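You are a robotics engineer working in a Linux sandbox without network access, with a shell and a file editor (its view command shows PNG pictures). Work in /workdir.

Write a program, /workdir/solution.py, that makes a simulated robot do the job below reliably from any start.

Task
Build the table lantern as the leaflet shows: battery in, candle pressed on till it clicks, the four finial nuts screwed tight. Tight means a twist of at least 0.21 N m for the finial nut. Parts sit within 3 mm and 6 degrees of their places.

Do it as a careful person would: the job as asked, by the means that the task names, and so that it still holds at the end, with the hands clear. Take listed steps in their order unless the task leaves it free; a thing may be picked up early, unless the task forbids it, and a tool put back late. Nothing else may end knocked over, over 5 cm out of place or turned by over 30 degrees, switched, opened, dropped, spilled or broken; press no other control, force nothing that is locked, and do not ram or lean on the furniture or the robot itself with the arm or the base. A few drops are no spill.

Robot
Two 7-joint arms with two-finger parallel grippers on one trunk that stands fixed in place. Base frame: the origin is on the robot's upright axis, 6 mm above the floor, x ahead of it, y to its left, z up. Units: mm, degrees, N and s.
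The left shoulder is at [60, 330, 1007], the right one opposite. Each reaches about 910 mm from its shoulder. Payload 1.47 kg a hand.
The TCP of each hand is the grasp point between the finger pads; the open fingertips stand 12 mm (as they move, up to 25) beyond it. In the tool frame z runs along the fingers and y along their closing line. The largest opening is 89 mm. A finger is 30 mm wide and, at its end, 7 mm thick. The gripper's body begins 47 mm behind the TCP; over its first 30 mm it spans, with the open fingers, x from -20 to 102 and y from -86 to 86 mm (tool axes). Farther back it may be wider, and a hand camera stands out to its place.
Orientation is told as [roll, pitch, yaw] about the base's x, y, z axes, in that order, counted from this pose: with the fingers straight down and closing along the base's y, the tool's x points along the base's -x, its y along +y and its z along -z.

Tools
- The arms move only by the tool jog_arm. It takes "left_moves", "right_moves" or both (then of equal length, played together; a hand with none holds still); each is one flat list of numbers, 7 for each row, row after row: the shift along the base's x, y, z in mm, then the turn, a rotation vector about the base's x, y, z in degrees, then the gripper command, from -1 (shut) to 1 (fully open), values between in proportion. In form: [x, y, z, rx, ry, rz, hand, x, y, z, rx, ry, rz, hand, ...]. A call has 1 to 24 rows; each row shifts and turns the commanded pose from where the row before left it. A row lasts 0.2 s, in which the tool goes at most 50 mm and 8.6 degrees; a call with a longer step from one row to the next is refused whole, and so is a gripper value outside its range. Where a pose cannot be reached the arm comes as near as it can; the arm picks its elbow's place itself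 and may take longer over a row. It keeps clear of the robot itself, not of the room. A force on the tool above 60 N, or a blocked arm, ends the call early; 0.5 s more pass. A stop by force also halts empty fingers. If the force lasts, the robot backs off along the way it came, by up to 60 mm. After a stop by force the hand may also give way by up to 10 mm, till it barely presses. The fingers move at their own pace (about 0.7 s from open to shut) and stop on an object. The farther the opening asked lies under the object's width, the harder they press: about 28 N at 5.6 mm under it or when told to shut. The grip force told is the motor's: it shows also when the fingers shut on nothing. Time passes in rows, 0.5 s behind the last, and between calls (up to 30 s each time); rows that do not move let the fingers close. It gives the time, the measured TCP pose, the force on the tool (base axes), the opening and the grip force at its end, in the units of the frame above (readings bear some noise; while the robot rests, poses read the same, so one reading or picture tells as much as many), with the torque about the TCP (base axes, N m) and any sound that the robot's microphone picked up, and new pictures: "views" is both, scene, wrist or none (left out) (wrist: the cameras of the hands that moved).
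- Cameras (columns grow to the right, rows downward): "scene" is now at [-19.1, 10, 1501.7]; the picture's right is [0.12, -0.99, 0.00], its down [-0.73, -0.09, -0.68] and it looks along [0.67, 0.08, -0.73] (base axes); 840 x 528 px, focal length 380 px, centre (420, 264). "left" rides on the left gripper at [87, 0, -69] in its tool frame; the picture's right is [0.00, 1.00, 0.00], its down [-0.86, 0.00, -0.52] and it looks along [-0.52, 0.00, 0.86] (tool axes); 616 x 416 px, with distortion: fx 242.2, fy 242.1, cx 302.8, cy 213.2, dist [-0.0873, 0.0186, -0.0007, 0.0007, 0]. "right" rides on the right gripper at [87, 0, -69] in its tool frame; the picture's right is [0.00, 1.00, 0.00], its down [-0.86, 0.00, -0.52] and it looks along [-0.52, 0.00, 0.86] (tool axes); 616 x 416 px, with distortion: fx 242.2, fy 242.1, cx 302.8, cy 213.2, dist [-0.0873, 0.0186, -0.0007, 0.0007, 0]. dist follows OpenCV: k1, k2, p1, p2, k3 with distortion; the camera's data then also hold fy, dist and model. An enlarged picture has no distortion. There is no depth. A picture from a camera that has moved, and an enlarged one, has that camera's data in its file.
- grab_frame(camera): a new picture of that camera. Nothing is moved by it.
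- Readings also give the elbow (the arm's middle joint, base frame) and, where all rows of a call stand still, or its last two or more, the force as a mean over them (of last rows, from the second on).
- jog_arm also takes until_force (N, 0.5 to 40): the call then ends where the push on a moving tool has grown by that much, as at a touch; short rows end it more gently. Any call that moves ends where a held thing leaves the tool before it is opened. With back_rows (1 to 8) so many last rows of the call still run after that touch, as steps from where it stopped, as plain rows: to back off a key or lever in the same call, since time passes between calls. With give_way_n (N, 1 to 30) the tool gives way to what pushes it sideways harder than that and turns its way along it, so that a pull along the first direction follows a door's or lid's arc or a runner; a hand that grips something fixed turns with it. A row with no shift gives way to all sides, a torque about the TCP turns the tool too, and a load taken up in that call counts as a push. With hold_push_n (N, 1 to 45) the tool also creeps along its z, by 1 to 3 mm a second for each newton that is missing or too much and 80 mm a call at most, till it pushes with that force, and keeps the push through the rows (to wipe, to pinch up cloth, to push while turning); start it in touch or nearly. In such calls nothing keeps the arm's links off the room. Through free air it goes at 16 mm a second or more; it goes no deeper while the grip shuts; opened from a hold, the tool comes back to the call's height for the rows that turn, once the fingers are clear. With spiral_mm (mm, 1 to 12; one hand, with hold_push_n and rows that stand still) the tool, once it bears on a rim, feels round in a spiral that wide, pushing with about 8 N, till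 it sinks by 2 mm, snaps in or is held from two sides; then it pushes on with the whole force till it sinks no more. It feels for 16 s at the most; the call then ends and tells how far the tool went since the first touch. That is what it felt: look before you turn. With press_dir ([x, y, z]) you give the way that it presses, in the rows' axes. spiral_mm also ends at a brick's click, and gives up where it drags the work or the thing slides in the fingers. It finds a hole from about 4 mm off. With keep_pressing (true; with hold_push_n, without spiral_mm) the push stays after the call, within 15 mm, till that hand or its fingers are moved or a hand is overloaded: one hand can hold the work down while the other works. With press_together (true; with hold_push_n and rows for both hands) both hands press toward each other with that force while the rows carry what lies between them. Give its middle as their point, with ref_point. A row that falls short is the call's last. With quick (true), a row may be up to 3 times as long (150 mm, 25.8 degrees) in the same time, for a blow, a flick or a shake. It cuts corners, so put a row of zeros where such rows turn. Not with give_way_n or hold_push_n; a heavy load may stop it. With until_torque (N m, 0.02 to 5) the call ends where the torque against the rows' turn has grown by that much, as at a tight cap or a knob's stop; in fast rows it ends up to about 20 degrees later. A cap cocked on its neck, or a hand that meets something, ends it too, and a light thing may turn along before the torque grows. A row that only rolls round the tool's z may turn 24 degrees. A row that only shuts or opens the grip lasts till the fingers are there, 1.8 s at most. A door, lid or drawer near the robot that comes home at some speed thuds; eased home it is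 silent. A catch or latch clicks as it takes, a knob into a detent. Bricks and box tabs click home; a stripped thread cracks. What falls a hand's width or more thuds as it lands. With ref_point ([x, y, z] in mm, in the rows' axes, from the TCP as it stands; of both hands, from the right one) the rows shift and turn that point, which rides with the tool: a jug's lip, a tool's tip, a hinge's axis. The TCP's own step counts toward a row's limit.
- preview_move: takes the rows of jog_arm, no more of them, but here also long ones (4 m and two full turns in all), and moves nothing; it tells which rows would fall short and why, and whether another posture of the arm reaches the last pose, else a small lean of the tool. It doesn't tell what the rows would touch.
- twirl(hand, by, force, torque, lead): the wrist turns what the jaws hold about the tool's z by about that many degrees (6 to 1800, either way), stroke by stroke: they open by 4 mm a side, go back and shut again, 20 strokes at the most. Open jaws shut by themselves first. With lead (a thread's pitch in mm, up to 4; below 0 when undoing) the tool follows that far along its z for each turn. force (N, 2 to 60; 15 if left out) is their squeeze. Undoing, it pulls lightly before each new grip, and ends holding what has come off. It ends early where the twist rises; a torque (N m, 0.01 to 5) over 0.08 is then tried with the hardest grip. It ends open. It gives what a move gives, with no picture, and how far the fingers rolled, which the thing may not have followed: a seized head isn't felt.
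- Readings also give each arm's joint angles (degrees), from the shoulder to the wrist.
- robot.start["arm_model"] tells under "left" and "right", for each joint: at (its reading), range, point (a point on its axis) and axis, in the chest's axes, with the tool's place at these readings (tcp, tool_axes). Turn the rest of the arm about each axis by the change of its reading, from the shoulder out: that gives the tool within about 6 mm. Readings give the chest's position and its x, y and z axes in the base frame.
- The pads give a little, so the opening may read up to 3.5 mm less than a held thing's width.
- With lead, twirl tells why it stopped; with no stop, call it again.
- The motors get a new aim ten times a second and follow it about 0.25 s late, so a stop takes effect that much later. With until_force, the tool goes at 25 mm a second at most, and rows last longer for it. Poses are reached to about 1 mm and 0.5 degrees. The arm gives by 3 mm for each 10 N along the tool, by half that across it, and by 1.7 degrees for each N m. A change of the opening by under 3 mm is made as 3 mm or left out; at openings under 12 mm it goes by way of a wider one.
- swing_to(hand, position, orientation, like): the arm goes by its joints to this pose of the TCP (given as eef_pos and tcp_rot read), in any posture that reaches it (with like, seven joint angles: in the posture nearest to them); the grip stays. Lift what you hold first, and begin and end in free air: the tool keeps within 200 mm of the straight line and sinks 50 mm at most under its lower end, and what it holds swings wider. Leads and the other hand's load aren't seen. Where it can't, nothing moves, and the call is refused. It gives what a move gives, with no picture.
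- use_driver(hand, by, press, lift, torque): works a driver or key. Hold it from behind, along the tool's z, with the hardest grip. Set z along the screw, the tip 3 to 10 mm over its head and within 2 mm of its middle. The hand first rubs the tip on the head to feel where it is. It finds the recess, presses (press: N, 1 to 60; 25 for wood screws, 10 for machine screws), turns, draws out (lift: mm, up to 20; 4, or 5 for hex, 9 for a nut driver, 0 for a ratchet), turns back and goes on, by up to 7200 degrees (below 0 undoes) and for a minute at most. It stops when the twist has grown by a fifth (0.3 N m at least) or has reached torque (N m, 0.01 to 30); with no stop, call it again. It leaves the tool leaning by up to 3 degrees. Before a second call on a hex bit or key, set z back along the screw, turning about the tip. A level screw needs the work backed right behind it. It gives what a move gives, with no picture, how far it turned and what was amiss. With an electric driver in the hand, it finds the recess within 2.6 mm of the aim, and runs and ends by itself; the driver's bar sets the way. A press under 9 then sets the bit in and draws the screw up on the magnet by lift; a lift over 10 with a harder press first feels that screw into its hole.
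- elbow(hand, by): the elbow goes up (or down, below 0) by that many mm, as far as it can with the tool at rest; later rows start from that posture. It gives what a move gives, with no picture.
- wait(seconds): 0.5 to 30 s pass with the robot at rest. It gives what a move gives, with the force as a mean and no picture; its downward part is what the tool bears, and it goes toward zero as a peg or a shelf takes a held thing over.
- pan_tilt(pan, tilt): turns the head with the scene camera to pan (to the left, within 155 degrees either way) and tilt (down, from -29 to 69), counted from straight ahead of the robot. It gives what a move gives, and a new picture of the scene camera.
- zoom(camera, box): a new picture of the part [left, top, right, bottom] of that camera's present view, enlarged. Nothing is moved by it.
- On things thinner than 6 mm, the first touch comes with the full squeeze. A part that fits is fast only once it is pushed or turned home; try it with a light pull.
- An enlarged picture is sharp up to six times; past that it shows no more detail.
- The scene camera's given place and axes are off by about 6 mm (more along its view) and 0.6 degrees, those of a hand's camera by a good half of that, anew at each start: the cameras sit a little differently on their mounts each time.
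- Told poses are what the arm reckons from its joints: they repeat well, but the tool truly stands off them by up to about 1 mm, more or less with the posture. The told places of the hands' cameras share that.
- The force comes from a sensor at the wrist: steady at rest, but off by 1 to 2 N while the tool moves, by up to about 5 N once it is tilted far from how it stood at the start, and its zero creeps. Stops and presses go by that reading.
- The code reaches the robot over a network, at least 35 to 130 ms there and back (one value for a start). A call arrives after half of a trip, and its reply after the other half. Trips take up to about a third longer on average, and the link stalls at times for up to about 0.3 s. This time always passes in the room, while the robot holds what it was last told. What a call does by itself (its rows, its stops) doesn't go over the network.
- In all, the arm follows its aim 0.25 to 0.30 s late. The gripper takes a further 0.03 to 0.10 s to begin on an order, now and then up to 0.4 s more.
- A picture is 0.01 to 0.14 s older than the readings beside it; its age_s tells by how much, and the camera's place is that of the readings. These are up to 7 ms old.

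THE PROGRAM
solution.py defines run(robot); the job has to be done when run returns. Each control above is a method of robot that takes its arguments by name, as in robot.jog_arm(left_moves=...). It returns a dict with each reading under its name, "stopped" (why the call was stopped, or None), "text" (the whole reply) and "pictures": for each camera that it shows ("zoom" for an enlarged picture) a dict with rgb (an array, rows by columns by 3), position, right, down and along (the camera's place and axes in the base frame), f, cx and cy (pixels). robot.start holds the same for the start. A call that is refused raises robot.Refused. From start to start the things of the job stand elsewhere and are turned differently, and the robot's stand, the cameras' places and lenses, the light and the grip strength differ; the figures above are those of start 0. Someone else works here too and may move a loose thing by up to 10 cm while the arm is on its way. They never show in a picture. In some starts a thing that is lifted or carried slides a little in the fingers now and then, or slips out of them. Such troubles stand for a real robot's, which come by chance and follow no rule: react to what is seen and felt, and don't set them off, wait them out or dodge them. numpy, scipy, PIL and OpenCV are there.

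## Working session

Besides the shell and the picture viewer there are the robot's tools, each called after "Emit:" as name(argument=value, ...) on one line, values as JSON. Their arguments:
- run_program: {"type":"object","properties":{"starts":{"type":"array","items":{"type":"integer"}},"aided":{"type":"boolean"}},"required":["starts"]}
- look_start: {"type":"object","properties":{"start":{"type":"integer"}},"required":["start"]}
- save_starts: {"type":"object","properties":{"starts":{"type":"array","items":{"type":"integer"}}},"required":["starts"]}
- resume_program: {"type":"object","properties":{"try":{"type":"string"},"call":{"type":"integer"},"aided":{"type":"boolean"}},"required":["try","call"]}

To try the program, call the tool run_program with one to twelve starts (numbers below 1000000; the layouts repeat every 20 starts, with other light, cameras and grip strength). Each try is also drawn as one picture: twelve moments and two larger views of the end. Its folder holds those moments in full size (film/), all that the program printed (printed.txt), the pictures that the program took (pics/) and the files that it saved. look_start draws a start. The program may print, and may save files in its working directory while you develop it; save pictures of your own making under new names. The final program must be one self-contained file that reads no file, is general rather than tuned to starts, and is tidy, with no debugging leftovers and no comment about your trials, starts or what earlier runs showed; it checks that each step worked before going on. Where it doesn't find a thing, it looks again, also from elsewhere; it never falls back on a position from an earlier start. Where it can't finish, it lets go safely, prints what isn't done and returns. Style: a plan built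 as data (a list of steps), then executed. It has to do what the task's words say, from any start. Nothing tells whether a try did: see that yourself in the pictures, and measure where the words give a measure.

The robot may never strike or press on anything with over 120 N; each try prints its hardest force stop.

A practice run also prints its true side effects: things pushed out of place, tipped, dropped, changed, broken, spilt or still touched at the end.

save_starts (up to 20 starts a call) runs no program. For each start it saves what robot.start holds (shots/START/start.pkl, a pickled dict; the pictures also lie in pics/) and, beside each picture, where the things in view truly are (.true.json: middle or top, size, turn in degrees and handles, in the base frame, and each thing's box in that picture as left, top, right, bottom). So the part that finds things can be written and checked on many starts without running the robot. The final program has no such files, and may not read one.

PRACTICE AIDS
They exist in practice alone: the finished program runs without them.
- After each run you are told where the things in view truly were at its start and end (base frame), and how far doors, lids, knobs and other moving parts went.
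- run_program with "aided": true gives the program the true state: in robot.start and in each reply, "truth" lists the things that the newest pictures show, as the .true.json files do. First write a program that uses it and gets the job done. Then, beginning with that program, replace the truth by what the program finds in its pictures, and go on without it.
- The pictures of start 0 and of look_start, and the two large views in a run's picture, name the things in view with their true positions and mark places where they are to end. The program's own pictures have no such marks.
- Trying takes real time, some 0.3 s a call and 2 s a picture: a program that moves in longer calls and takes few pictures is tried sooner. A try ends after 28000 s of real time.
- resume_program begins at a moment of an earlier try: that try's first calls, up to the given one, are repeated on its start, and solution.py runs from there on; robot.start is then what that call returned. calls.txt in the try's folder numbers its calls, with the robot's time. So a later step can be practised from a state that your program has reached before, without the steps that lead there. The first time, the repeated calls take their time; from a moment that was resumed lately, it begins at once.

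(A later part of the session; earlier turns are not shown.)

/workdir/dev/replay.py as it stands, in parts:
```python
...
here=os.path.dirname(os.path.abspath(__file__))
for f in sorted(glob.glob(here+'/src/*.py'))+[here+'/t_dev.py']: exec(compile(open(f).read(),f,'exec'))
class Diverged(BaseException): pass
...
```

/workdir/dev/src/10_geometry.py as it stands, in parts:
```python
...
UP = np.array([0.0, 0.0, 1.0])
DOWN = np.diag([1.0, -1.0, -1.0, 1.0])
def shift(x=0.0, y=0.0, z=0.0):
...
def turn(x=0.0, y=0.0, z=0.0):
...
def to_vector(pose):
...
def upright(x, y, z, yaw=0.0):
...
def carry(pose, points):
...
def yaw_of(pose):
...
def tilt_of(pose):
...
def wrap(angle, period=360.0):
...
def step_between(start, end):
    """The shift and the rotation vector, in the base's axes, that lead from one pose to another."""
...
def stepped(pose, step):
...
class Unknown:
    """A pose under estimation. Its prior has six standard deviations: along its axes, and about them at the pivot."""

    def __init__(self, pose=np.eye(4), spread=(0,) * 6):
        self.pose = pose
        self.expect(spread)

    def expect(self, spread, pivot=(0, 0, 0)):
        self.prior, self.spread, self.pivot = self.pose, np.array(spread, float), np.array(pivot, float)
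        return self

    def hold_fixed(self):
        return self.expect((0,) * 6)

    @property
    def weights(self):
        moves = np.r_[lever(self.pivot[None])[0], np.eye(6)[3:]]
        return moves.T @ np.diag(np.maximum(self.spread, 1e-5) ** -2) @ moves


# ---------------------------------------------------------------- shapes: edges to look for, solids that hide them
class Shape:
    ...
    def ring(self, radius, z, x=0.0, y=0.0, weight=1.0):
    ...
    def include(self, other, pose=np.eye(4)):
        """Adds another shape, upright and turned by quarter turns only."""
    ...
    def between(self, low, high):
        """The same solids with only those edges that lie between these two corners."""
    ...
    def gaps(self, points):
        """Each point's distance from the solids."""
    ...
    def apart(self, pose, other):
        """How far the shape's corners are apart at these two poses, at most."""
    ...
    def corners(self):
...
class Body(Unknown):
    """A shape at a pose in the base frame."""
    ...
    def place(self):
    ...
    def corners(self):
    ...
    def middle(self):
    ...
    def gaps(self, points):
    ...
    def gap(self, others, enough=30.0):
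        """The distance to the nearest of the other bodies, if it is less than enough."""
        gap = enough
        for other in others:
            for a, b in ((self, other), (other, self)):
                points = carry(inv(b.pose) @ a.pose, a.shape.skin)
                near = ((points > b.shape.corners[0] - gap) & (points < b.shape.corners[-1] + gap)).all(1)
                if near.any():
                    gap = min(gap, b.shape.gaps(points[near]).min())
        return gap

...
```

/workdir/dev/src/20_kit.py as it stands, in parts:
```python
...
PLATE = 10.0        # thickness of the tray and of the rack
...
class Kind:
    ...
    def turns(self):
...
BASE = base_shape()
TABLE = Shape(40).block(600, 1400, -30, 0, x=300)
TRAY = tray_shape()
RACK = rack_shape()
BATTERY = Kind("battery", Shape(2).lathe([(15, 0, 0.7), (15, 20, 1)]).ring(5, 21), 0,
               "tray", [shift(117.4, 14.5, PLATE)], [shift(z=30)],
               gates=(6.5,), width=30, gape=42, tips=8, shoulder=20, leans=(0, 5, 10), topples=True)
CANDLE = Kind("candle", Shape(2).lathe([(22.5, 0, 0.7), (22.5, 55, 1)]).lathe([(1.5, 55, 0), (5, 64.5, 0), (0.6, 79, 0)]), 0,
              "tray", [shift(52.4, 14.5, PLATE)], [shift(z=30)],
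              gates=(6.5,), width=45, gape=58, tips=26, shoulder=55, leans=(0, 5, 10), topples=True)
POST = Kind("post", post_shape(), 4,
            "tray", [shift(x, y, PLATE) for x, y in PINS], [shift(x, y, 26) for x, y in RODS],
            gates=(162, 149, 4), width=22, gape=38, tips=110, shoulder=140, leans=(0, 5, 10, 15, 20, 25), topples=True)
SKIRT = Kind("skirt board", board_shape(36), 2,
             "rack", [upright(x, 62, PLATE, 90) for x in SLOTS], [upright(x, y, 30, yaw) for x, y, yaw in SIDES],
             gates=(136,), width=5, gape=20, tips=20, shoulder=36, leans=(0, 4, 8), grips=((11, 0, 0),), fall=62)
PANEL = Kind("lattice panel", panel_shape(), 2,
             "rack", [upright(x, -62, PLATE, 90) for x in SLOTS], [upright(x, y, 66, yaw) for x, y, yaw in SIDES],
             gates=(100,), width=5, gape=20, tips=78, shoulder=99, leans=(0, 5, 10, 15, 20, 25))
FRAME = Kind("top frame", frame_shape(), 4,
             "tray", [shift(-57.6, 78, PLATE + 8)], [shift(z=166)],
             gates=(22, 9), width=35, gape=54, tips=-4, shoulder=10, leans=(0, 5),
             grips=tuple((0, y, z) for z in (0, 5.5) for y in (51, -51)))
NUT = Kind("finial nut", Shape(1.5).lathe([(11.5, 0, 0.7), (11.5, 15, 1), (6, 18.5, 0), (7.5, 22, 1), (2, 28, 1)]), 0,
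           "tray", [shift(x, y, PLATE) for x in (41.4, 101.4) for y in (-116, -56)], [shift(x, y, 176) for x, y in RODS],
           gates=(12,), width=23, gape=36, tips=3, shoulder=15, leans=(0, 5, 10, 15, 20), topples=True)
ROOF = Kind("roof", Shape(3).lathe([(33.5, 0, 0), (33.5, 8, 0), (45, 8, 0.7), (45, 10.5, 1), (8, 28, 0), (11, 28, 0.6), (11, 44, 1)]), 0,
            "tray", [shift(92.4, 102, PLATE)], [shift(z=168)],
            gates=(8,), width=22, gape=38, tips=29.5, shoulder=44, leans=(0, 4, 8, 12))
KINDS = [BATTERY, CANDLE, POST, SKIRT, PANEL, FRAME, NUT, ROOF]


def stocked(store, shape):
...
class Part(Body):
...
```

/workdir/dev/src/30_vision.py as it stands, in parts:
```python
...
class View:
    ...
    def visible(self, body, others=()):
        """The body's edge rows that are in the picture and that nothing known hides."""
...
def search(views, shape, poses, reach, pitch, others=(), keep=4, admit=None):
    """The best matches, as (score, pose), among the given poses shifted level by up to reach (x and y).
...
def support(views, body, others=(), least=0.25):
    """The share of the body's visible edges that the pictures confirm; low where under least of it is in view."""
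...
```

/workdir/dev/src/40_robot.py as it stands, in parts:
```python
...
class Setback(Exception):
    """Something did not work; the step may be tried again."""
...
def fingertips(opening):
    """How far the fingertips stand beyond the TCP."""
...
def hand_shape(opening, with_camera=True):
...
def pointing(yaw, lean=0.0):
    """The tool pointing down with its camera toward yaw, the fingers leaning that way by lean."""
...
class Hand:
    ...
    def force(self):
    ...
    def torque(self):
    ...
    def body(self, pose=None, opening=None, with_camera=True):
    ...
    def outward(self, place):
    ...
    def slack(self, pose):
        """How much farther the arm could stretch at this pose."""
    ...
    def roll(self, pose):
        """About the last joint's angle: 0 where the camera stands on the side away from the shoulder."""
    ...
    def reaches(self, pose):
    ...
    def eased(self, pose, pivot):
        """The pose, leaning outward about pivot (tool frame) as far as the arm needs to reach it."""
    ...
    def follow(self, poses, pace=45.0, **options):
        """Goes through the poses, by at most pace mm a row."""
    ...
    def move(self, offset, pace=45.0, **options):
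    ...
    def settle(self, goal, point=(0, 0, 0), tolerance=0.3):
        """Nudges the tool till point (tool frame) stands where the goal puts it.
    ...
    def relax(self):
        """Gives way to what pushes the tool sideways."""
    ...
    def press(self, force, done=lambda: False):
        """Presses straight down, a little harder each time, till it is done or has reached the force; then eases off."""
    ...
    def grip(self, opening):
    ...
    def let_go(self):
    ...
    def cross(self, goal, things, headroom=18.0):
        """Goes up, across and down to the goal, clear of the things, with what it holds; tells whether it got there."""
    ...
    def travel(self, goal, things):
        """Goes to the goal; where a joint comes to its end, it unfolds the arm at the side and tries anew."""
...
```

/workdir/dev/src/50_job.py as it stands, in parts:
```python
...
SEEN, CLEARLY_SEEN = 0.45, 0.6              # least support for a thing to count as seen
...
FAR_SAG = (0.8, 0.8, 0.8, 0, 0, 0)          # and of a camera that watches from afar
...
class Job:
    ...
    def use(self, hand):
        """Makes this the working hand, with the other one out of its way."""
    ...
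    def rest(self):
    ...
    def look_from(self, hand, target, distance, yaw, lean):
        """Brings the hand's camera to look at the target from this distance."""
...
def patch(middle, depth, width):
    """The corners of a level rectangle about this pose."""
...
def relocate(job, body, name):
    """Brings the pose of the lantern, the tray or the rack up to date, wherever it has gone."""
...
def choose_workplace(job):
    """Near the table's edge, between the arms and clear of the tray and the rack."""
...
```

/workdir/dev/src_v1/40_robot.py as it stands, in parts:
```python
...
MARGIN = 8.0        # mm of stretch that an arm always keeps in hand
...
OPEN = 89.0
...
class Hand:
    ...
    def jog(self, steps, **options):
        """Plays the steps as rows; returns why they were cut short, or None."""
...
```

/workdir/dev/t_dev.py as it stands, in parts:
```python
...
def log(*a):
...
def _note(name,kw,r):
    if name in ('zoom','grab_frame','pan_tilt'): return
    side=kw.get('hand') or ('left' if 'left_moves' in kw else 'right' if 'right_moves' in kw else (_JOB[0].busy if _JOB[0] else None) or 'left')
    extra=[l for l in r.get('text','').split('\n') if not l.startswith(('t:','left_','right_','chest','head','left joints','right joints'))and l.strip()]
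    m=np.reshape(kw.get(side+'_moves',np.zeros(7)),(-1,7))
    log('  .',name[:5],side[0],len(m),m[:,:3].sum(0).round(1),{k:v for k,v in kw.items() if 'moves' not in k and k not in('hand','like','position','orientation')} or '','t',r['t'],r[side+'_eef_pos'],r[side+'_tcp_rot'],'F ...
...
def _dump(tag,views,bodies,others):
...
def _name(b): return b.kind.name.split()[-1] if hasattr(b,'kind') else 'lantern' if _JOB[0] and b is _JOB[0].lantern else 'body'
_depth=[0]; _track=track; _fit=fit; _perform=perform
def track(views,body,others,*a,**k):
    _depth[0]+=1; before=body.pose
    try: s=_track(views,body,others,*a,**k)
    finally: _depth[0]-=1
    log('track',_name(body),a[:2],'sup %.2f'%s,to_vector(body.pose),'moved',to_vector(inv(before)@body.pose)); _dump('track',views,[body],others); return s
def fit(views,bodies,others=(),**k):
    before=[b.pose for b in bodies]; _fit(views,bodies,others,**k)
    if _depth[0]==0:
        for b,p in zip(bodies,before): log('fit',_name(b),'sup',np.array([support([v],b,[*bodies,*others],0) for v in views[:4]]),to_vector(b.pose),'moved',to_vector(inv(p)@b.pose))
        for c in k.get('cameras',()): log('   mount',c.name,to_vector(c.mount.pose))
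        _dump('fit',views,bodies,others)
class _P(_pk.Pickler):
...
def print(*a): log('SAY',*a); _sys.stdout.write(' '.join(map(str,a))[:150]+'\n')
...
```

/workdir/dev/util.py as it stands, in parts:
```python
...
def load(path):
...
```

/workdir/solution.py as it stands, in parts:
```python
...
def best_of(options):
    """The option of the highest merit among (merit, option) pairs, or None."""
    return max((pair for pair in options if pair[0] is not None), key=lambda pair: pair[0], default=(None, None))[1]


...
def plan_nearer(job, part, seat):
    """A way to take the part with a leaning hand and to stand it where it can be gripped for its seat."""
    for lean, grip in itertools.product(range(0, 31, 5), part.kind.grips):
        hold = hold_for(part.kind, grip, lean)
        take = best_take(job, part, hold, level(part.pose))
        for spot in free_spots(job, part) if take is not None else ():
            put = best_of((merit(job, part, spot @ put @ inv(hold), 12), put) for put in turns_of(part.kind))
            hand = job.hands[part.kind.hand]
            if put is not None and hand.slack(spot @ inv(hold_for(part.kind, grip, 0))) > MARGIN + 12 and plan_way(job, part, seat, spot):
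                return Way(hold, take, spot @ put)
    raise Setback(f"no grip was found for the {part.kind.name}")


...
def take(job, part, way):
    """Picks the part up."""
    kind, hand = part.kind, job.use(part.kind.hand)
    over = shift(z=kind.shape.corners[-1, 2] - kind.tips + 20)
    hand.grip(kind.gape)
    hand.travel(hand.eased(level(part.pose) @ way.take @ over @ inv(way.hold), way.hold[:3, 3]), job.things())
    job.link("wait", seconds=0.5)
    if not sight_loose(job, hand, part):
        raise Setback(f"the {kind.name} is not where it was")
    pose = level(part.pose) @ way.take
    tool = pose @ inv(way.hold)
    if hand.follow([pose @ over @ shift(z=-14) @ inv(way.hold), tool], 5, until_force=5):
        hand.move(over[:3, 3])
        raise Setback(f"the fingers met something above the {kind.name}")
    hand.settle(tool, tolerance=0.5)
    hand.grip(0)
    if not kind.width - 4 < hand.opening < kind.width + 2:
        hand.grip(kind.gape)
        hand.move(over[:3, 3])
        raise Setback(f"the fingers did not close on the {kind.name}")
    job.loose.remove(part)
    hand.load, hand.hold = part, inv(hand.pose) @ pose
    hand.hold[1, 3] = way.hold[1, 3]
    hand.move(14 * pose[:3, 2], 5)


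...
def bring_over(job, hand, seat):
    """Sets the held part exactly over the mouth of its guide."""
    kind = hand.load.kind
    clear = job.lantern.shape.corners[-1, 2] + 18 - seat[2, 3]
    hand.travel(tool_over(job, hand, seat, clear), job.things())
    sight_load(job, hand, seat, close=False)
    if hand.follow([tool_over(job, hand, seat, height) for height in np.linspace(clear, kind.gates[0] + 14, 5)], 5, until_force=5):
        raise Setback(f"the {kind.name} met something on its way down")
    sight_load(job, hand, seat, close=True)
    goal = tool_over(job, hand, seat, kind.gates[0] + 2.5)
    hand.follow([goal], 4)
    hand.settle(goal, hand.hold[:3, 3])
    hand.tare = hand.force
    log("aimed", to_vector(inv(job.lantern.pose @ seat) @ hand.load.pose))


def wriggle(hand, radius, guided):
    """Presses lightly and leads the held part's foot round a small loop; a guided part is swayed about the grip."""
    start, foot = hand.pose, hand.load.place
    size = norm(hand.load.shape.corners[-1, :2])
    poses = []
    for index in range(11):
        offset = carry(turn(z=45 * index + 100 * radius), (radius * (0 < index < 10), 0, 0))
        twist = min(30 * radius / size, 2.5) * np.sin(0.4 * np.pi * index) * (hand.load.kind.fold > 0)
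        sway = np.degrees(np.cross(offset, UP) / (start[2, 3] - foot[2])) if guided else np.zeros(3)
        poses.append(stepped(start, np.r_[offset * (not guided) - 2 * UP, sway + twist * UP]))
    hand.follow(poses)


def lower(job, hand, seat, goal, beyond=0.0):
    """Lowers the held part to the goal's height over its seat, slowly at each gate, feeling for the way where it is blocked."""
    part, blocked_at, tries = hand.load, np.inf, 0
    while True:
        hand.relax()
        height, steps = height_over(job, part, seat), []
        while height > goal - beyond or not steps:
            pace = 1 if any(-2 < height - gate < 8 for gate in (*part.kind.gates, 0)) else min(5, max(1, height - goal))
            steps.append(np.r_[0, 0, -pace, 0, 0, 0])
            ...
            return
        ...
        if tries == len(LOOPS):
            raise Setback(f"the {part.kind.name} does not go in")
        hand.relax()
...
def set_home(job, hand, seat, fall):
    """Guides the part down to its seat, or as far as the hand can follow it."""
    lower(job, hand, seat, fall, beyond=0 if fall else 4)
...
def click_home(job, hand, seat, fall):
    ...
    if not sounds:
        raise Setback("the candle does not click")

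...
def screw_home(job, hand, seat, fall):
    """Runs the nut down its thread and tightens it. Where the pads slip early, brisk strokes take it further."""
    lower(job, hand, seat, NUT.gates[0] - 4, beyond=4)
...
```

```bash
cd /workdir/dev; cat > src/55_find.py <<'E'
# ---------------------------------------------------------------- finding parts that have been moved or dropped

AREA = 260.0        # side of the squares in which the table is searched
AREAS = [(x, y) for x in (120, 360) for y in (360, 120, -120, -360)]


def floor_under(things, places):
    """The height of what a part at each of the places would rest on; 0 beside the table."""
    floors = np.zeros(len(places))
    for thing in things:
        spots = carry(inv(thing.pose), places)[:, :2]
        for low, high in thing.shape.boxes:
            if (high - low)[:2].min() > 100:
                over = ((spots > low[:2]) & (spots < high[:2])).all(1)
                floors[over] = np.maximum(floors[over], thing.place[2] + high[2])
    return floors


def restings(kind, pitch):
    """The ways in which a part may have come to rest, each as a list of poses at all turns."""
    def yaws(span, size):
        return np.arange(0, span, np.degrees(3 * pitch / size))
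    standing = [turn(z=yaw) for yaw in yaws(360 / (kind.fold or 360), norm(np.ptp(kind.shape.corners[:, :2], axis=0)))]
    lying = [kind.lying(yaw) for yaw in yaws(360, np.hypot(kind.height, kind.width))]
    return [standing, lying] if kind.topples else [standing]


def suspects(job, kind, middle):
    """Poses in the square about middle at which the pictures show something like a part of this kind."""
    things, pitch = job.things(), 2.5 if norm(np.ptp(kind.shape.corners, axis=0)) < 60 else 4.0
    views = job.views(np.r_[patch(middle, AREA, AREA), patch(shift(z=kind.height + 40) @ middle, AREA, AREA)])
    grid = carry(middle, [(x, y, 0) for x, y in itertools.product(np.linspace(-AREA / 2, AREA / 2, 27), repeat=2)])
    for poses in restings(kind, pitch):
        matches = []
        for floor in np.unique(floor_under(things, grid)[floor_under(things, grid) > 0]):
            def admit(places):
                room = np.min([thing.gaps(places + 2 * UP) for thing in things], axis=0)
                return (floor_under(things, places) == floor) & (room > min(kind.width, kind.height) / 4)
            poses_there = [shift(*middle[:2, 3], floor) @ pose for pose in poses]
            matches += search(views, kind.shape, poses_there, AREA / 2, pitch, keep=3, admit=admit)
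        yield from (pose for _, pose in sorted(matches, key=lambda match: -match[0])[:3])


def hunt(job, part):
    """Searches the table for a lost part, first where it was last: from afar, then with a hand's camera from above."""
    last = shift(*part.place[:2], job.table.place[2])
    areas = [shift(*carry(job.table.pose, (x, y, 0))) for x, y in AREAS]
    areas = [last] + sorted(areas, key=lambda area: norm(area[:3, 3] - last[:3, 3]))
    looks = [(last, False), (last, True)] + [(area, close) for close in (False, True) for area in areas[1:]]
    for area, close in looks:
        if close:
            hand = min(job.hands, key=lambda hand: norm(area[:3, 3] - hand.shoulder))
            job.look_from(hand, area[:3, 3], 400, hand.outward(area[:3, 3]), 30)
        else:
            job.rest()
        trials = [Part(part.kind, pose) for pose in suspects(job, part.kind, area)]
        shares = [track(job.views(trial.corners), trial, job.things(), 6, trial.swing, trial.freedom) for trial in trials]
        if max(shares, default=0) > SEEN + 0.1:
            part.pose = trials[np.argmax(shares)].pose
            job.lost.remove(part)
            job.loose.insert(0, part)
            return
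    raise Setback(f"the {part.kind.name} was not found")


def take_stock(job):
    """Looks where the lantern, the tray and the rack now stand, and finds what is lost."""
    job.rest()
    relocate(job, job.lantern, "lantern")
    for name, store in job.stores.items():
        before, riders = store.pose, [part for part in job.loose if store.gaps([part.place])[0] < 9]
        relocate(job, store, name)
        if store.shape.apart(before, store.pose) < 3:
            store.pose = before
        for part in riders:
            part.pose = store.pose @ inv(before) @ part.pose
    for part in list(job.lost):
        hunt(job, part)


def sight_loose(job, part):
    """Looks closely at a waiting part; it counts as lost if it is not about where it was."""
    before, views = part.pose, job.views(part.corners)
    part.pose = part.straightened
    if track(views, part, job.things(), 8, part.swing, part.freedom) < SEEN:
        part.pose = before
        job.loose.remove(part)
        job.lost.append(part)
        raise Setback(f"the {part.kind.name} is not where it was")
    if part.kind is BATTERY:
        nubs = [Body(NUB, pose) for pose in (part.pose, part.pose @ BATTERY.inverted)]
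        right, wrong = (support(views[:1], nub) if len(views[0].visible(nub)) else 0.3 for nub in nubs)
        log("nub", right, wrong)
        if wrong > right:
            part.pose = nubs[1].pose
            raise Setback("the battery lies the other way round")
E
cat > src/60_take.py <<'E'
# ---------------------------------------------------------------- choosing a grip

FLAT_LEANS = (60, 70, 80, 90)   # with these a lying part can be taken and held upright
ALL_LEANS = (0, 10, 20, 30, 45, *FLAT_LEANS)


@dataclass
class Way:
    """How a part is handled: by which hand, its pose in the tool frame, and how it is turned when taken and when put."""
    part: Part
    hand: Hand
    hold: np.ndarray
    take: np.ndarray = None
    put: np.ndarray = None
    fall: float = 0.0


def hold_for(kind, grip, lean):
    """The part's pose in the tool frame, from where the fingertips' lowest corner has to be."""
    sin, cos, span = np.sin(np.radians(lean)), np.cos(np.radians(lean)), kind.shoulder - kind.tips
    if lean in FLAT_LEANS:
        corner = min(kind.width / 2 - 1.5, 19) - 32 * cos, 0, max(1.5, kind.shoulder - 30)
    else:
        corner = max((span / 2 - 16 * sin) * sin / cos - 16 * cos, -0.22 * span * cos / max(sin, 1e-6)), 0, kind.tips
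    return inv(shift(*grip) @ shift(*corner) @ pointing(0, lean) @ shift(16, 0, -fingertips(kind.width)))


def ways_for(job, part, leans):
    hands = sorted(job.hands, key=lambda hand: norm(part.place - hand.shoulder))
    return [Way(part, hand, hold_for(part.kind, grip, lean)) for hand in hands for grip in part.kind.grips for lean in leans]


def merit(job, way, pose, rise=12.0):
    """How well the hand can hold the part at this pose and rise from there; None where it cannot."""
    hand, things, gape = way.hand, job.things(way.part), way.part.kind.gape
    tool = pose @ inv(way.hold)
    top = shift(z=rise) @ tool
    if not (hand.reaches(tool) and hand.reaches(top)) or hand.body(tool, gape).gap(things, 2) < 1.2:
        return None
    room = hand.body(shift(z=8) @ tool, gape).gap(things, 10)
    return 3 * room + min(hand.slack(tool), hand.slack(top), 25) - abs(hand.roll(tool)) / 10 if room >= 4 else None


def best_of(options):
    """The option of the highest merit among (merit, option) pairs, or None."""
    return max((pair for pair in options if pair[0] is not None), key=lambda pair: pair[0], default=(None, None))[1]


def plan_take(job, way, pose):
    """Tells whether the part can be taken at this pose. Boards sit loosely in their slots, so the hand may tip them a little."""
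    kind = way.part.kind
    for tips in ((0,), (-3, 3)) if kind.store == "rack" else ((0,),):
        takes = [spin @ turn(x=tip) for spin in kind.turns for tip in tips]
        way.take = best_of((merit(job, way, pose @ take), take) for take in takes if abs((pose @ take)[2, 1]) < 0.2)
        if way.take is not None:
            return True
    return False


def plan_put(job, way, seat):
    """Tells whether the part can be led to the seat, or so near it that it slides home by itself."""
    kind = way.part.kind
    for fall in np.arange(0, kind.fall + 1, 5):
        lowest, rise = job.lantern.pose @ seat @ shift(z=fall), kind.gates[0] + 6 - fall
        put = best_of((merit(job, way, lowest @ spin, rise), spin) for spin in kind.turns)
        if put is not None:
            way.put, way.fall = put, fall + 3 * (fall > 0)
            return True
    return False


def direct_way(job, part, pose, seat):
    """A way to take the part at this pose and to seat it in the same grip, or None."""
    ways = ways_for(job, part, part.kind.leans if pose[2, 2] > 0.5 else FLAT_LEANS)
    return next((way for way in ways if plan_take(job, way, pose) and plan_put(job, way, seat)), None)


def free_spots(job, part, resting):
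    """Poses at which the part would rest freely in its store or on the table, the nearest first."""
    kind, things = part.kind, job.things(part)
    spots = [job.stores[kind.store].pose @ home @ resting for home in kind.homes]
    for x, y in itertools.product(range(25, 260, 20), range(-300, 401, 20)) if kind.store == "tray" else ():
        spot = job.table.pose @ shift(x, y)
        floors = floor_under(things, patch(spot, *np.ptp(carry(resting, kind.shape.corners)[:, :2], axis=0) + 20))
        if np.ptp(floors) < 1 and abs(floors[0] - spot[2, 3]) < PLATE + 2:
            spots.append(shift(z=floors[0] - spot[2, 3]) @ spot @ resting)
    for spot in sorted(spots, key=lambda spot: norm(spot[:3, 3] - part.place)):
        if Body(kind.shape, shift(z=7 if kind.store == "tray" else 17) @ spot).gap(things, 7) > 6:
            yield spot


def plan_rest(job, way, seat, lying=False):
    """Where to put the part down for a new grip: upright for its seat, or on its side so that it can be stood up."""
    part = way.part
    for resting in [part.kind.lying(yaw) for yaw in (90, -90)] if lying else [np.eye(4)]:
        for spot in free_spots(job, part, resting):
            if max(hand.slack(shift(*spot[:3, 3] + 40 * UP) @ DOWN) for hand in job.hands) < 3 * MARGIN:
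                continue
            pose = best_of((merit(job, way, spot @ spin), spot @ spin) for spin in part.kind.turns if abs((spot @ spin)[2, 1]) < 0.2)
            if pose is not None and (any(plan_take(job, other, pose) for other in ways_for(job, part, FLAT_LEANS)) if lying
                                     else seat is None or direct_way(job, part, pose, seat)):
                return pose
    return None


def relay_way(job, part, seat):
    """A way to take the part where it is and to put it down where it can be gripped better."""
    pose, ways = part.straightened, ways_for(job, part, ALL_LEANS)
    over = part.kind.inverted if pose[2, 2] < -0.5 else np.eye(4)
    for lying, half_turn, way in itertools.product((False, True)[:1 + (pose[2, 2] < 0.5)], (0, 180), ways):
        way = Way(part, way.hand, turn(z=half_turn) @ way.hold @ over)
        if plan_take(job, way, pose) and plan_rest(job, way, seat, lying) is not None:
            return way
    raise Setback(f"no grip was found for the {part.kind.name}")


def choose_way(job, kind, seat):
    parts = [part for part in job.loose if part.kind is kind]
    ways = (direct_way(job, part, part.straightened, seat) for part in parts)
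    return next(filter(None, ways), None) or relay_way(job, parts[0], seat)
E
cat > src/70_seat.py <<'E'
# ---------------------------------------------------------------- taking, carrying and putting down

LOOPS = (1.0, 1.5, 2.0, 2.5, 3.0)   # radii with which a blocked part feels for its way


def take(job, way):
    """Picks the part up."""
    part, kind, hand = way.part, way.part.kind, job.use(way.hand)
    tool = part.straightened @ way.take @ inv(way.hold)
    bottom, top = np.sort(part.corners[:, 2])[[0, -1]] - carry(tool, hand_shape(kind.gape).skin)[:, 2].min()
    hand.grip(kind.gape)
    hand.travel(hand.eased(shift(z=max(top + 22, bottom + 85)) @ tool, way.hold[:3, 3]), job.things())
    sight_loose(job, part)
    pose = part.straightened @ way.take
    tool = pose @ inv(way.hold)
    if not hand.follow([hand.eased(shift(z=top + 6) @ tool, way.hold[:3, 3]), tool], 5, until_force=5):
        hand.settle(tool, tolerance=0.5)
    elif norm(step_between(hand.pose, tool)) > 3:
        hand.failures.append(tool)
        raise Setback(f"the fingers met something above the {kind.name}")
    hand.grip(0)
    if not kind.width - 4 < hand.opening < kind.width + 2:
        raise Setback(f"the fingers did not close on the {kind.name}")
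    job.loose.remove(part)
    job.way, hand.load, hand.hold = way, part, inv(hand.pose) @ pose
    hand.hold[1, 3] = way.hold[1, 3]
    hand.move(14 * UP, 5)


def sight_hold(job, hand, views):
    """Measures how the part sits in the fingers; it may have slid down or swung between the pads."""
    part, pads = hand.load, hand.pose @ shift(z=17)
    part.pose = hand.pose @ hand.hold
    spread, pivot = np.array([2, 0.6, 2, 0.8, 2, 0.8 * (part.kind.fold > 0)]), carry(inv(part.pose), pads[:3, 3])
    for drops, swings in (((0,), (0,)), ((-4, 0, 4, 8, 12), (-8, -4, 0, 4, 8))):
        starts = [shift(z=-drop) @ pads @ turn(y=swing) @ inv(pads) @ hand.pose @ hand.hold for drop in drops for swing in swings]
        part.pose = hand.pose @ hand.hold
        share = fit_best(views, part, starts, job.things(), spread, 2.5, pivot)
        if share > 0.7:
            break
    hand.hold = inv(hand.pose) @ part.pose
    part.expect(0.3 * spread, pivot)


def sight_lantern(job, views, others):
    """Fits the lantern, and the far cameras to it."""
    lantern = job.lantern
    lantern.pose = upright(*lantern.place[:2], job.table.place[2], yaw_of(lantern.pose))
    fit(views, [lantern.expect((1.5, 1.5, 0.6, 0, 0, 0.6))], others, slack=3)
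    if support(views, lantern, others, least=0) < SEEN:
        raise Setback("the lantern is not where it was")
    for view in views:
        view.sag.expect(view.sag.spread / 4)


def sight_load(job, hand, seat, close):
    """Measures the held part and the lantern in the same pictures; from close by, only the mouth of the guide counts."""
    part, lantern = hand.load, job.lantern
    mouth = carry(seat @ shift(z=part.kind.gates[0]), part.shape.corners[::2])
    views = job.views(np.r_[part.corners, carry(lantern.pose, mouth)], 14)
    sight_lantern(job, views, [part, *job.loose])
    sight_hold(job, hand, views)
    if close:
        near = Body(lantern.shape.between(mouth.min(0) - 20, mouth.max(0) + 20), lantern.pose, (1, 1, 0.6, 0, 0, 0.3))
        for view in views[1:]:
            view.sag.expect(FAR_SAG)
        fit(views, [part, near], job.loose, slack=1.2)
        lantern.pose, hand.hold = near.pose, inv(hand.pose) @ part.pose


def tool_over(hand, target, height):
    """The tool's pose that holds its load this high over the target."""
    return hand.eased(shift(z=height) @ target @ inv(hand.hold), hand.hold[:3, 3])


def aim(hand, target, height):
    goal = tool_over(hand, target, height)
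    if hand.follow([goal], 4, until_force=5):
        raise Setback(f"the {hand.load.kind.name} met something on its way down")
    hand.settle(goal, hand.hold[:3, 3])
    hand.tare = hand.force
    log("aimed", to_vector(inv(target) @ hand.load.pose))


def bring_over(job, way, seat):
    """Sets the held part exactly over the mouth of its guide."""
    hand, lantern, gate = way.hand, job.lantern, way.part.kind.gates[0]
    clear, put = lantern.shape.corners[-1, 2] + 20 - seat[2, 3], None
    while put is None or not np.allclose(put, way.put):
        put = way.put
        hand.travel(tool_over(hand, lantern.pose @ seat @ put, clear), job.things())
        sight_load(job, hand, seat @ put, close=False)
        if way.part.shape.apart(way.hold, hand.hold) > 3:
            way.hold = hand.hold
            plan_put(job, way, seat)
    descent = [tool_over(hand, lantern.pose @ seat @ put, height) for height in np.linspace(clear, gate + 14, 5)]
    if hand.follow(descent, 5, until_force=5):
        raise Setback(f"the {way.part.kind.name} met something on its way down")
    sight_load(job, hand, seat @ put, close=True)
    aim(hand, lantern.pose @ seat @ put, gate + 3)


def wriggle(hand, radius, guided):
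    """Presses lightly and leads the held part's foot round a small loop; a guided part is swayed about the grip."""
    start, foot = hand.pose, hand.load.place
    size = norm(hand.load.shape.corners[-1, :2])
    poses = []
    for index in range(11):
        offset = carry(turn(z=45 * index + 100 * radius), (radius * (0 < index < 10), 0, 0))
        twist = min(30 * radius / size, 2.5) * np.sin(0.4 * np.pi * index) * (hand.load.kind.fold > 0)
        sway = np.degrees(np.cross(offset, UP) / (start[2, 3] - foot[2])) if guided else np.zeros(3)
        poses.append(stepped(start, np.r_[offset * (not guided) - 2 * UP, sway + twist * UP]))
    hand.follow(poses)


def lower(hand, target, gates, goal, enough):
    """Lowers the held part toward the goal's height over the target, slowly at each gate.

    Where it is blocked above the height that is enough, it feels for its way. Returns the height that it got to."""
    part, blocked_at, tries = hand.load, np.inf, 0
    while True:
        hand.relax()
        height, steps = part.place[2] - target[2, 3], []
        while height > goal or not steps:
            pace = 1 if any(-2 < height - gate < 8 for gate in (*gates, 0)) else min(5, max(1, height - goal))
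            steps.append(np.r_[0, 0, -pace, 0, 0, 0])
            height -= pace
        hand.jog(steps, until_force=3.5)
        height = part.place[2] - target[2, 3]
        log("lower", goal, to_vector(inv(target) @ part.pose), hand.force - hand.tare)
        if height < enough:
            return height
        blocked_at, tries = height, 0 if height < blocked_at - 2 else tries + 1
        if tries == len(LOOPS):
            raise Setback(f"the {part.kind.name} does not go in")
        hand.relax()
        wriggle(hand, LOOPS[tries], guided=part.kind is POST and height < 60)


def put_down(job, seat):
    """Puts the held part on a free spot, from which it can be taken anew for this seat."""
    way, hand, part = job.way, job.way.hand, job.way.part
    spot = plan_rest(job, way, seat)
    if spot is None and part.kind.topples:
        spot = plan_rest(job, way, seat, lying=True)
    if spot is None:
        raise Setback(f"there is no room to put the {part.kind.name} down")
    gate = 10 * (part.kind.store == "rack")
    hand.travel(tool_over(hand, spot, gate + 25), job.things())
    sight_hold(job, hand, job.views(part.corners))
    aim(hand, spot, gate + 4)
    lower(hand, spot, (gate,), goal=-5, enough=5)
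    hand.let_go()
    part.pose = spot
    job.loose.insert(0, part)
    job.way = None


# ---------------------------------------------------------------- seating and fastening

TIGHT = 0.21        # N m
SNUG = 0.27         # N m, the twist aimed at
FIRM = 48.0         # N, enough for any push fit
SEATED = 2.0        # mm


def set_home(job, way, seat):
    """Guides the part down to its seat, or as far as the hand can follow it."""
    hand, kind = way.hand, way.part.kind
    if way.fall:
        lower(hand, job.lantern.pose @ seat, kind.gates, goal=way.fall, enough=kind.fall + 6)
    elif lower(hand, job.lantern.pose @ seat, kind.gates, goal=-6, enough=6) > SEATED:
        sight_load(job, hand, seat, close=False)
        lower(hand, job.lantern.pose @ seat, kind.gates, goal=-6, enough=SEATED)


def set_on(job, way, seat):
    """Sets the part on what it is to be fastened to."""
    gates = way.part.kind.gates
    lower(way.hand, job.lantern.pose @ seat, gates, goal=gates[0] - 9, enough=gates[0] - 2)


def start_in(job, way, seat):
    """Starts the battery in its tight ring."""
    way.hand.move(-6 * UP, 1, until_force=3)
    way.hand.press(9)


def inspect(job, part, seat):
    """Looks how high a part that has been let go sits over its seat; it counts as lost if it is not there."""
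    lantern, kind = job.lantern, part.kind
    if job.busy:
        job.busy.rise(lantern.place[2] + max(lantern.shape.corners[-1, 2], seat[2, 3] + kind.height + 8) + 42)
    starts = [lantern.pose @ seat @ shift(z=height) for height in np.arange(0, min(kind.gates[0], 70) + 2, 4)]
    last, part.pose = part.pose, starts[0]
    views = job.views(np.r_[part.corners, carry(starts[-1], part.shape.corners)], 25)
    sight_lantern(job, views, [part, *job.loose])
    if fit_best(views, part, starts, job.things(), (0.7, 0.7, 2, 1, 1, 1.5 * (kind.fold > 0)), 2) < SEEN - 0.1:
        part.pose, job.way = last, None
        job.lost.append(part)
        raise Setback(f"the {kind.name} is not on its seat")
    log("inspect", kind.name, to_vector(inv(lantern.pose @ seat) @ part.pose))
    return (inv(lantern.pose @ seat) @ part.pose)[2, 3]


def come_onto(job, part, seat, opening, tips):
    """Brings an upright hand over a placed part, with its fingertips so high above the part's underside."""
    hold = inv(shift(z=tips) @ DOWN @ shift(z=-fingertips(opening)))
    target = upright(*(job.lantern.pose @ seat)[:2, 3], part.place[2], yaw_of(job.lantern.pose @ seat))
    for hand in sorted(job.hands, key=lambda hand: hand is not job.busy):
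        spin = best_of((merit(job, Way(part, hand, hold), target @ spin, 4), spin) for spin in part.kind.turns)
        if spin is not None:
            break
    else:
        raise Setback(f"no hand can get at the {part.kind.name}")
    clear = max(job.lantern.corners[-1, 2], part.corners[:, 2].max()) + 15 - target[2, 3] - tips
    job.use(hand).travel(hand.eased(shift(z=clear) @ target @ spin @ inv(hold), hold[:3, 3]), [*job.things(), part])
    hand.grip(max(opening, 30))
    height = inspect(job, part, seat)
    tool = job.lantern.pose @ seat @ shift(z=height) @ spin @ inv(hold)
    hand.grip(opening)
    if hand.follow([hand.eased(shift(z=rise) @ tool, hold[:3, 3]) for rise in np.linspace(clear, 0, 5)], 5, until_force=5):
        raise Setback(f"the fingers met something above the {part.kind.name}")
    hand.settle(tool, hold[:3, 3], tolerance=0.5)
    hand.tare = hand.force
    return hand


def press_on_top(job, part, seat, opening, top, force, done=lambda: False):
    """Presses with the fingertips on the part, top mm above its underside."""
    hand = come_onto(job, part, seat, opening, top + 5)
    hand.move(-10 * UP, 1.5, until_force=4)
    hand.press(force, done)
    hand.move(8 * UP, 4)


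def nudge(job, part, seat, height):
    """Helps a part down that has stuck short of its seat."""
    if height > SEATED:
        off_middle = shift(*part.kind.grips[0])
        press_on_top(job, part, seat, 9 * (part.kind is POST), part.kind.height, 12)


def press_in(job, part, seat, height):
    press_on_top(job, part, seat, 0, 21, FIRM)


def click_on(job, part, seat, height):
    def clicked():
        return any(word in sound for sound in job.link.sounds for word in ("snap", "click"))
    if not clicked() or height > SEATED:
        press_on_top(job, part, seat, 20, 55, FIRM, clicked)
    if not clicked():
        raise Setback("the candle does not click")


def turning(degrees, rows=1):
    return [np.r_[0, 0, 0, -degrees * UP]] * rows


def regrip_nut(hand):
    """Turns the open hand back and takes the hardest grip; returns the torque that it read before."""
    hand.grip(NUT.gape)
    hand.jog(turning(min(hand.roll(hand.pose) - 50, 0) / 12, 12) + turning(0))
    idle = hand.torque[2]
    hand.grip(0)
    hand.relax()
    return idle


def tighten(job, hand):
    """Turns the nut on by small steps and returns the most twist that it has borne.

    It stops where the lantern turns along. Where the pads slip early, they hold better in a long brisk stroke."""
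    idle, twists, yaw = regrip_nut(hand), [0.0], yaw_of(job.lantern.pose)
    for step in range(1, 17):
        hand.jog(turning(3) + turning(0, 2))
        twists.append(hand.torque[2] - idle)
        if step % 4 == 0:
            relocate(job, job.lantern, "lantern")
        if np.mean(twists[-2:]) >= SNUG or abs(wrap(yaw_of(job.lantern.pose) - yaw)) > 4:
            log("twists", np.array(twists))
            return max(twists)
    log("twists", np.array(twists))
    for stroke, asked in enumerate((SNUG, TIGHT + 0.03, TIGHT + 0.02, TIGHT + 0.01, TIGHT + 0.01)):
        regrip_nut(hand)
        if "torque" in str(hand.jog(turning(8, 8), until_torque=asked)):
            twists.append(asked)
        hand.jog(turning(8, 1 if max(twists) >= SNUG else 10))
        log("stroke", asked, twists[-1])
        if max(twists) >= asked:
            break
    return max(twists)


def screw_tight(job, part, seat, height):
    """Runs the nut down its thread and tightens it."""
    hand = come_onto(job, part, seat, NUT.gape, NUT.tips)
    for _ in range(4):
        if job.link("twirl", hand=hand.side, by=1800, force=20, torque=0.12, lead=1.0)["stopped"]:
            break
    twist = tighten(job, hand)
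    hand.grip(NUT.gape)
    relocate(job, job.lantern, "lantern")
    if twist < TIGHT:
        raise Setback(f"the nut bears only {twist:.2f} N m")


def mount(job, kind, index, insert, fasten):
    """Fetches a part, seats it, fastens it and checks it; after a setback it goes on from where the part is."""
    seat = kind.seats[index]
    for _ in range(5):
        if job.way is None:
            take(job, choose_way(job, kind, seat))
        if job.way.put is not None or job.way.hand.load is None:
            break
        put_down(job, seat)
    else:
        raise Setback(f"the {kind.name} cannot be gripped for its seat")
    way, part = job.way, job.way.part
    if way.hand.load is not None:
        bring_over(job, way, seat)
        job.link.sounds.clear()
        insert(job, way, seat @ way.put)
        way.hand.let_go()
    height = inspect(job, part, seat)
    if fasten is not nudge or height > SEATED:
        fasten(job, part, seat, height)
        if inspect(job, part, seat) > SEATED:
            raise Setback(f"the {kind.name} does not sit down on its seat")
    job.lantern.shape = Shape().include(job.lantern.shape).include(kind.shape, seat)
    job.way = None
E
cat > src/90_plan.py <<'E'
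# ---------------------------------------------------------------- the plan

@dataclass
class Step:
    name: str
    action: callable
    arguments: tuple = ()


PLAN = [
    Step("find the kit", survey),
    Step("draw the base within reach", draw_base),
    Step("calibrate the cameras", calibrate),
    Step("battery in", mount, (BATTERY, 0, start_in, press_in)),
    Step("candle pressed on", mount, (CANDLE, 0, set_on, click_on)),
    *(Step(f"post {index + 1}", mount, (POST, index, set_home, nudge)) for index in range(4)),
    *(Step(f"skirt board {index + 1}", mount, (SKIRT, index, set_home, nudge)) for index in range(4)),
    *(Step(f"lattice panel {index + 1}", mount, (PANEL, index, set_home, nudge)) for index in range(4)),
    Step("top frame", mount, (FRAME, 0, set_home, nudge)),
    *(Step(f"finial nut {index + 1} tight", mount, (NUT, index, set_on, screw_tight)) for index in range(4)),
    Step("roof", mount, (ROOF, 0, set_home, nudge)),
    Step("hands clear", Job.rest),
]
ATTEMPTS = 6


def back_off(job):
    """Draws the working hand straight up; a held part that will not come along is left where it sticks."""
    hand = job.busy
    if hand is None or job.table is None:
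        return
    top = job.lantern.corners[-1, 2] + 20
    if hand.load is not None and hand.load.place[2] < top - 5:
        if "force" in str(hand.rise(hand.pose[2, 3] + top - hand.load.place[2], until_force=12)) and hand.force[2] < -5:
            hand.let_go()
    if hand.load is None:
        hand.grip(max(hand.asked, min(hand.opening + 12, OPEN)))
        hand.rise(top + 45)


def regroup(job, attempt):
    """Gets ready for another attempt; a part still in the hand is given a new grip at every second one."""
    back_off(job)
    if job.busy and job.busy.load is not None:
        relocate(job, job.lantern, "lantern")
        if attempt % 2 == 0:
            job.way.hold, job.way.put = job.busy.hold, None
    elif len(job.stores) == 2:
        take_stock(job)


def perform(job, step):
    for attempt in range(ATTEMPTS):
        try:
            if attempt:
                regroup(job, attempt)
            step.action(job, *step.arguments)
            return True
        except Setback as setback:
            print(f"{step.name}: {setback}")
    return False


def give_up(job):
    """Puts down what is held and takes the hands away."""
    def unload(job):
        if job.busy and job.busy.load is not None:
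            put_down(job, None)
    for action in (back_off, unload, back_off, Job.rest):
        try:
            action(job)
        except Setback as setback:
            print(f"giving up: {setback}")


def execute(job, plan):
    for index, step in enumerate(plan):
        if not perform(job, step):
            give_up(job)
            print("Not done:", "; ".join(left.name for left in plan[index:]))
            return
    print("The lantern is built.")


def run(robot):
    execute(Job(robot), PLAN)
E
python3 - <<'E'
def sub(path,old,new,count=1):
    s=open(path).read(); assert old in s,(path,old[:60]); open(path,'w').write(s.replace(old,new,count))
K='src/20_kit.py'
sub(K,'''    @property
    def straightened''','''    @property
    def swing(self):
        return 5 * (self.kind.fold > 0 or abs(self.pose[2, 2]) < 0.5)

    @property
    def straightened''')
sub(K,'KINDS = [BATTERY, CANDLE, POST, SKIRT, PANEL, FRAME, NUT, ROOF]\n','KINDS = [BATTERY, CANDLE, POST, SKIRT, PANEL, FRAME, NUT, ROOF]\nNUB = BATTERY.shape.between((-6, -6, 20.5), (6, 6, 22))\n')
sub('src/10_geometry.py','''        for other in others:
            for a, b in ((self, other), (other, self)):
''','''        for other in others:
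            if (np.maximum(self.corners.min(0) - other.corners.max(0), other.corners.min(0) - self.corners.max(0)) > gap).any():
                continue
            for a, b in ((self, other), (other, self)):
''')
T='t_dev.py'
sub(T,"else (_JOB[0].busy if _JOB[0] else None) or 'left')","else (_JOB[0].busy.side if _JOB[0] and _JOB[0].busy else 'left'))")
sub(T,"def fit(views,bodies,others=(),**k):","""_fit_best=fit_best
def fit_best(views,body,starts,others,*a,**k):
    _depth[0]+=1; before=body.pose
    try: s=_fit_best(views,body,starts,others,*a,**k)
    finally: _depth[0]-=1
    if _depth[0]==0:
        log('best',_name(body),len(starts),'sup %.2f'%s,np.array([support([v],body,others,0) for v in views[:4]]),'moved',to_vector(inv(before)@body.pose)); _dump('best',views,[body,_JOB[0].lantern],others)
    return s
def fit(views,bodies,others=(),**k):""")
sub(T,"'sup %.2f'%s,to_vector(body.pose)","'sup %.2f'%s,np.array([support([v],body,others,0) for v in views[:4]]),to_vector(body.pose)")
sub(T,"        _dump('fit',views,bodies,others)","        if len(bodies)>1 or k.get('cameras'): _dump('fit',views,bodies,others)")
sub(T,"if name in ('zoom','grab_frame','pan_tilt'): return","if name in ('zoom','grab_frame','pan_tilt','wait'): return")
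E
cat > o_plan.py <<'E'
# offline: plans all grasps on the true layouts
import replay; from replay import *
import pickle,json,time
def make(k,edge=500,yaw0=0):
    class R: start=pickle.load(open('../shots/%d/start.pkl'%k,'rb'))
    job=Job(R); T={}
    for f in glob.glob('../shots/%d/pics/*.true.json'%k):
        for t in json.load(open(f))['things']: T.setdefault(t['name'],[]).append(t)
    z=T['lantern base'][0]['foot_top_z'][0]; job.table=Body(TABLE,upright(edge,10,z))
    for n,kind in (('top frame',FRAME),('lantern roof',ROOF),('lantern battery',BATTERY)):
        if n in T: t=T[n][0]; tray=upright(*t['centre'][:2],z,t['yaw']+90)@shift(*-kind.homes[0][:2,3]); break
    bs=[(t,62) for t in T.get('skirt board',[])]+[(t,-62) for t in T.get('lattice panel',[])]
    ps=np.array([(turn(z=-(t['yaw']+90))@shift(*t['centre']))[:2,3]-(0,y) for t,y in bs]); yaw=bs[0][0]['yaw']+90
    rack=turn(z=yaw)@shift(ps[:,0].min()+75,ps[:,1].mean(),z)
    job.stores={'tray':Body(TRAY,tray),'rack':Body(RACK,rack)}
    job.lantern=Body(BASE,choose_workplace(job)@upright(6,0,0,yaw0))
    job.loose=[Part(kind,job.stores[kind.store].pose@h) for kind in KINDS for h in kind.homes]
    return job
def tag(way): return way.hand.side[0]+'%d%s%s'%(round(tilt_of(way.hold@DOWN)),'t%d'%round(tilt_of(way.take)) if tilt_of(way.take)>1 else '','f%d'%way.fall if way.fall else '')
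def route(job,kind,seat):
    o=''
    for _ in range(4):
        try: way=choose_way(job,kind,seat)
        except Setback: return o+'FAIL',[p for p in job.loose if p.kind is kind][0]
        o+=tag(way)
        if way.put is not None: return o,way.part
        s=plan_rest(job,way,seat); s=plan_rest(job,way,seat,True) if s is None else s
        o+='>(%d,%d%s)'%(*s[:2,3],'' if s[2,2]>.5 else ' lying'); way.part.pose=s
    return o+'LOOP',way.part
if __name__=='__main__':
  for k in map(int,sys.argv[2:]):
    job=make(k,float(sys.argv[1])); out=[]; t=time.time()
    for kind in KINDS:
        o=kind.name.split()[-1][:4]+':'
        for seat in kind.seats:
            r,part=route(job,kind,seat); o+=r
            job.loose.remove(part)
            if kind is NUT:
                hold=inv(shift(z=3)@DOWN@shift(z=-fingertips(36)))
                o+='/'+''.join(h.side[0].upper() for h in job.hands if any(merit(job,Way(part,h,hold),job.lantern.pose@seat@shift(z=6)@s,4) is not None for s in kind.turns))
            o+=' '; job.lantern.shape=Shape().include(job.lantern.shape).include(kind.shape,seat)
        out.append(o)
    log(k,job.lantern.place[:2].round(),' '.join(out),'%.0fs'%(time.time()-t))
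E
python3 o_plan.py 520 0 3 10 14 16 17 18 19
```

```text
[0] 0 [606.  10.] batt:l0  cand:l0  post:l15 l5 l0 l0  boar:r0f13 r0f13 r0f13 r0f13  pane:r10 r5 r0 r0t3  fram:l0  nut:l5/R l0/L l5/LR l0/LR  roof:l0  1s
[0] 3 [606.  10.] batt:l10>(745,310)l0  cand:l0  post:l15 l5 l0 l0  boar:r0f13 r0f13 r0f13 r0f13  pane:r10 r5 r0 r0  fram:l0  nut:l5/R l0/L l0/LR l0/LR  roof:l4  1s
[0] 10 [606.  15.] batt:l10>(725,170)l0  cand:l0  post:l15 l5 l0 l0  boar:r0f13 r0f13 r0f13 r0f13  pane:r10 r5 r0 r0  fram:l0  nut:l5/R l0/L l5/LR l0/LR  roof:l4  2s
[0] 14 [606.  10.] batt:l0  cand:l0  post:l20 l5 l0 l0  boar:r0f13 r0f13 r0f13 r0f13  pane:r15 r5 r0 r0  fram:l0  nut:l5/R l0/L l0/LR l0/LR  roof:l0  1s
[0] 16 [606.  50.] batt:l0  cand:l0  post:l15 l5 l0 l0  boar:l0f13 r8f43 r0f13 r8t3f43  pane:r20 r10 r0 r0t3  fram:l0  nut:l0/LR l0/L l0/LR l0/LR  roof:l0  1s
[0] 17 [606.   0.] batt:l0  cand:l0  post:l20 l5 l0 l0  boar:r0f13 r0f13 r0f13 r0f13  pane:r10 r5 r0 r0  fram:l0  nut:l5/R l0/L l5/LR l0/LR  roof:l0  1s
[0] 18 [606.  10.] batt:l0  cand:l0  post:l20 l5 l0 l0  boar:r0f13 r0f13 r0f13 r0f13  pane:r15 r5 r0 r0t3  fram:l0  nut:l5/R l0/L l0/LR l0/LR  roof:l0  1s
[0] 19 [606.  10.] batt:l0  cand:l0  post:l15 l5 l0 l0  boar:r0f13 r0f13 r0f13 r0f13  pane:r10 r5 r0 r0  fram:l0  nut:l5/R l0/L l0/LR l0/LR  roof:l0  1s
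```

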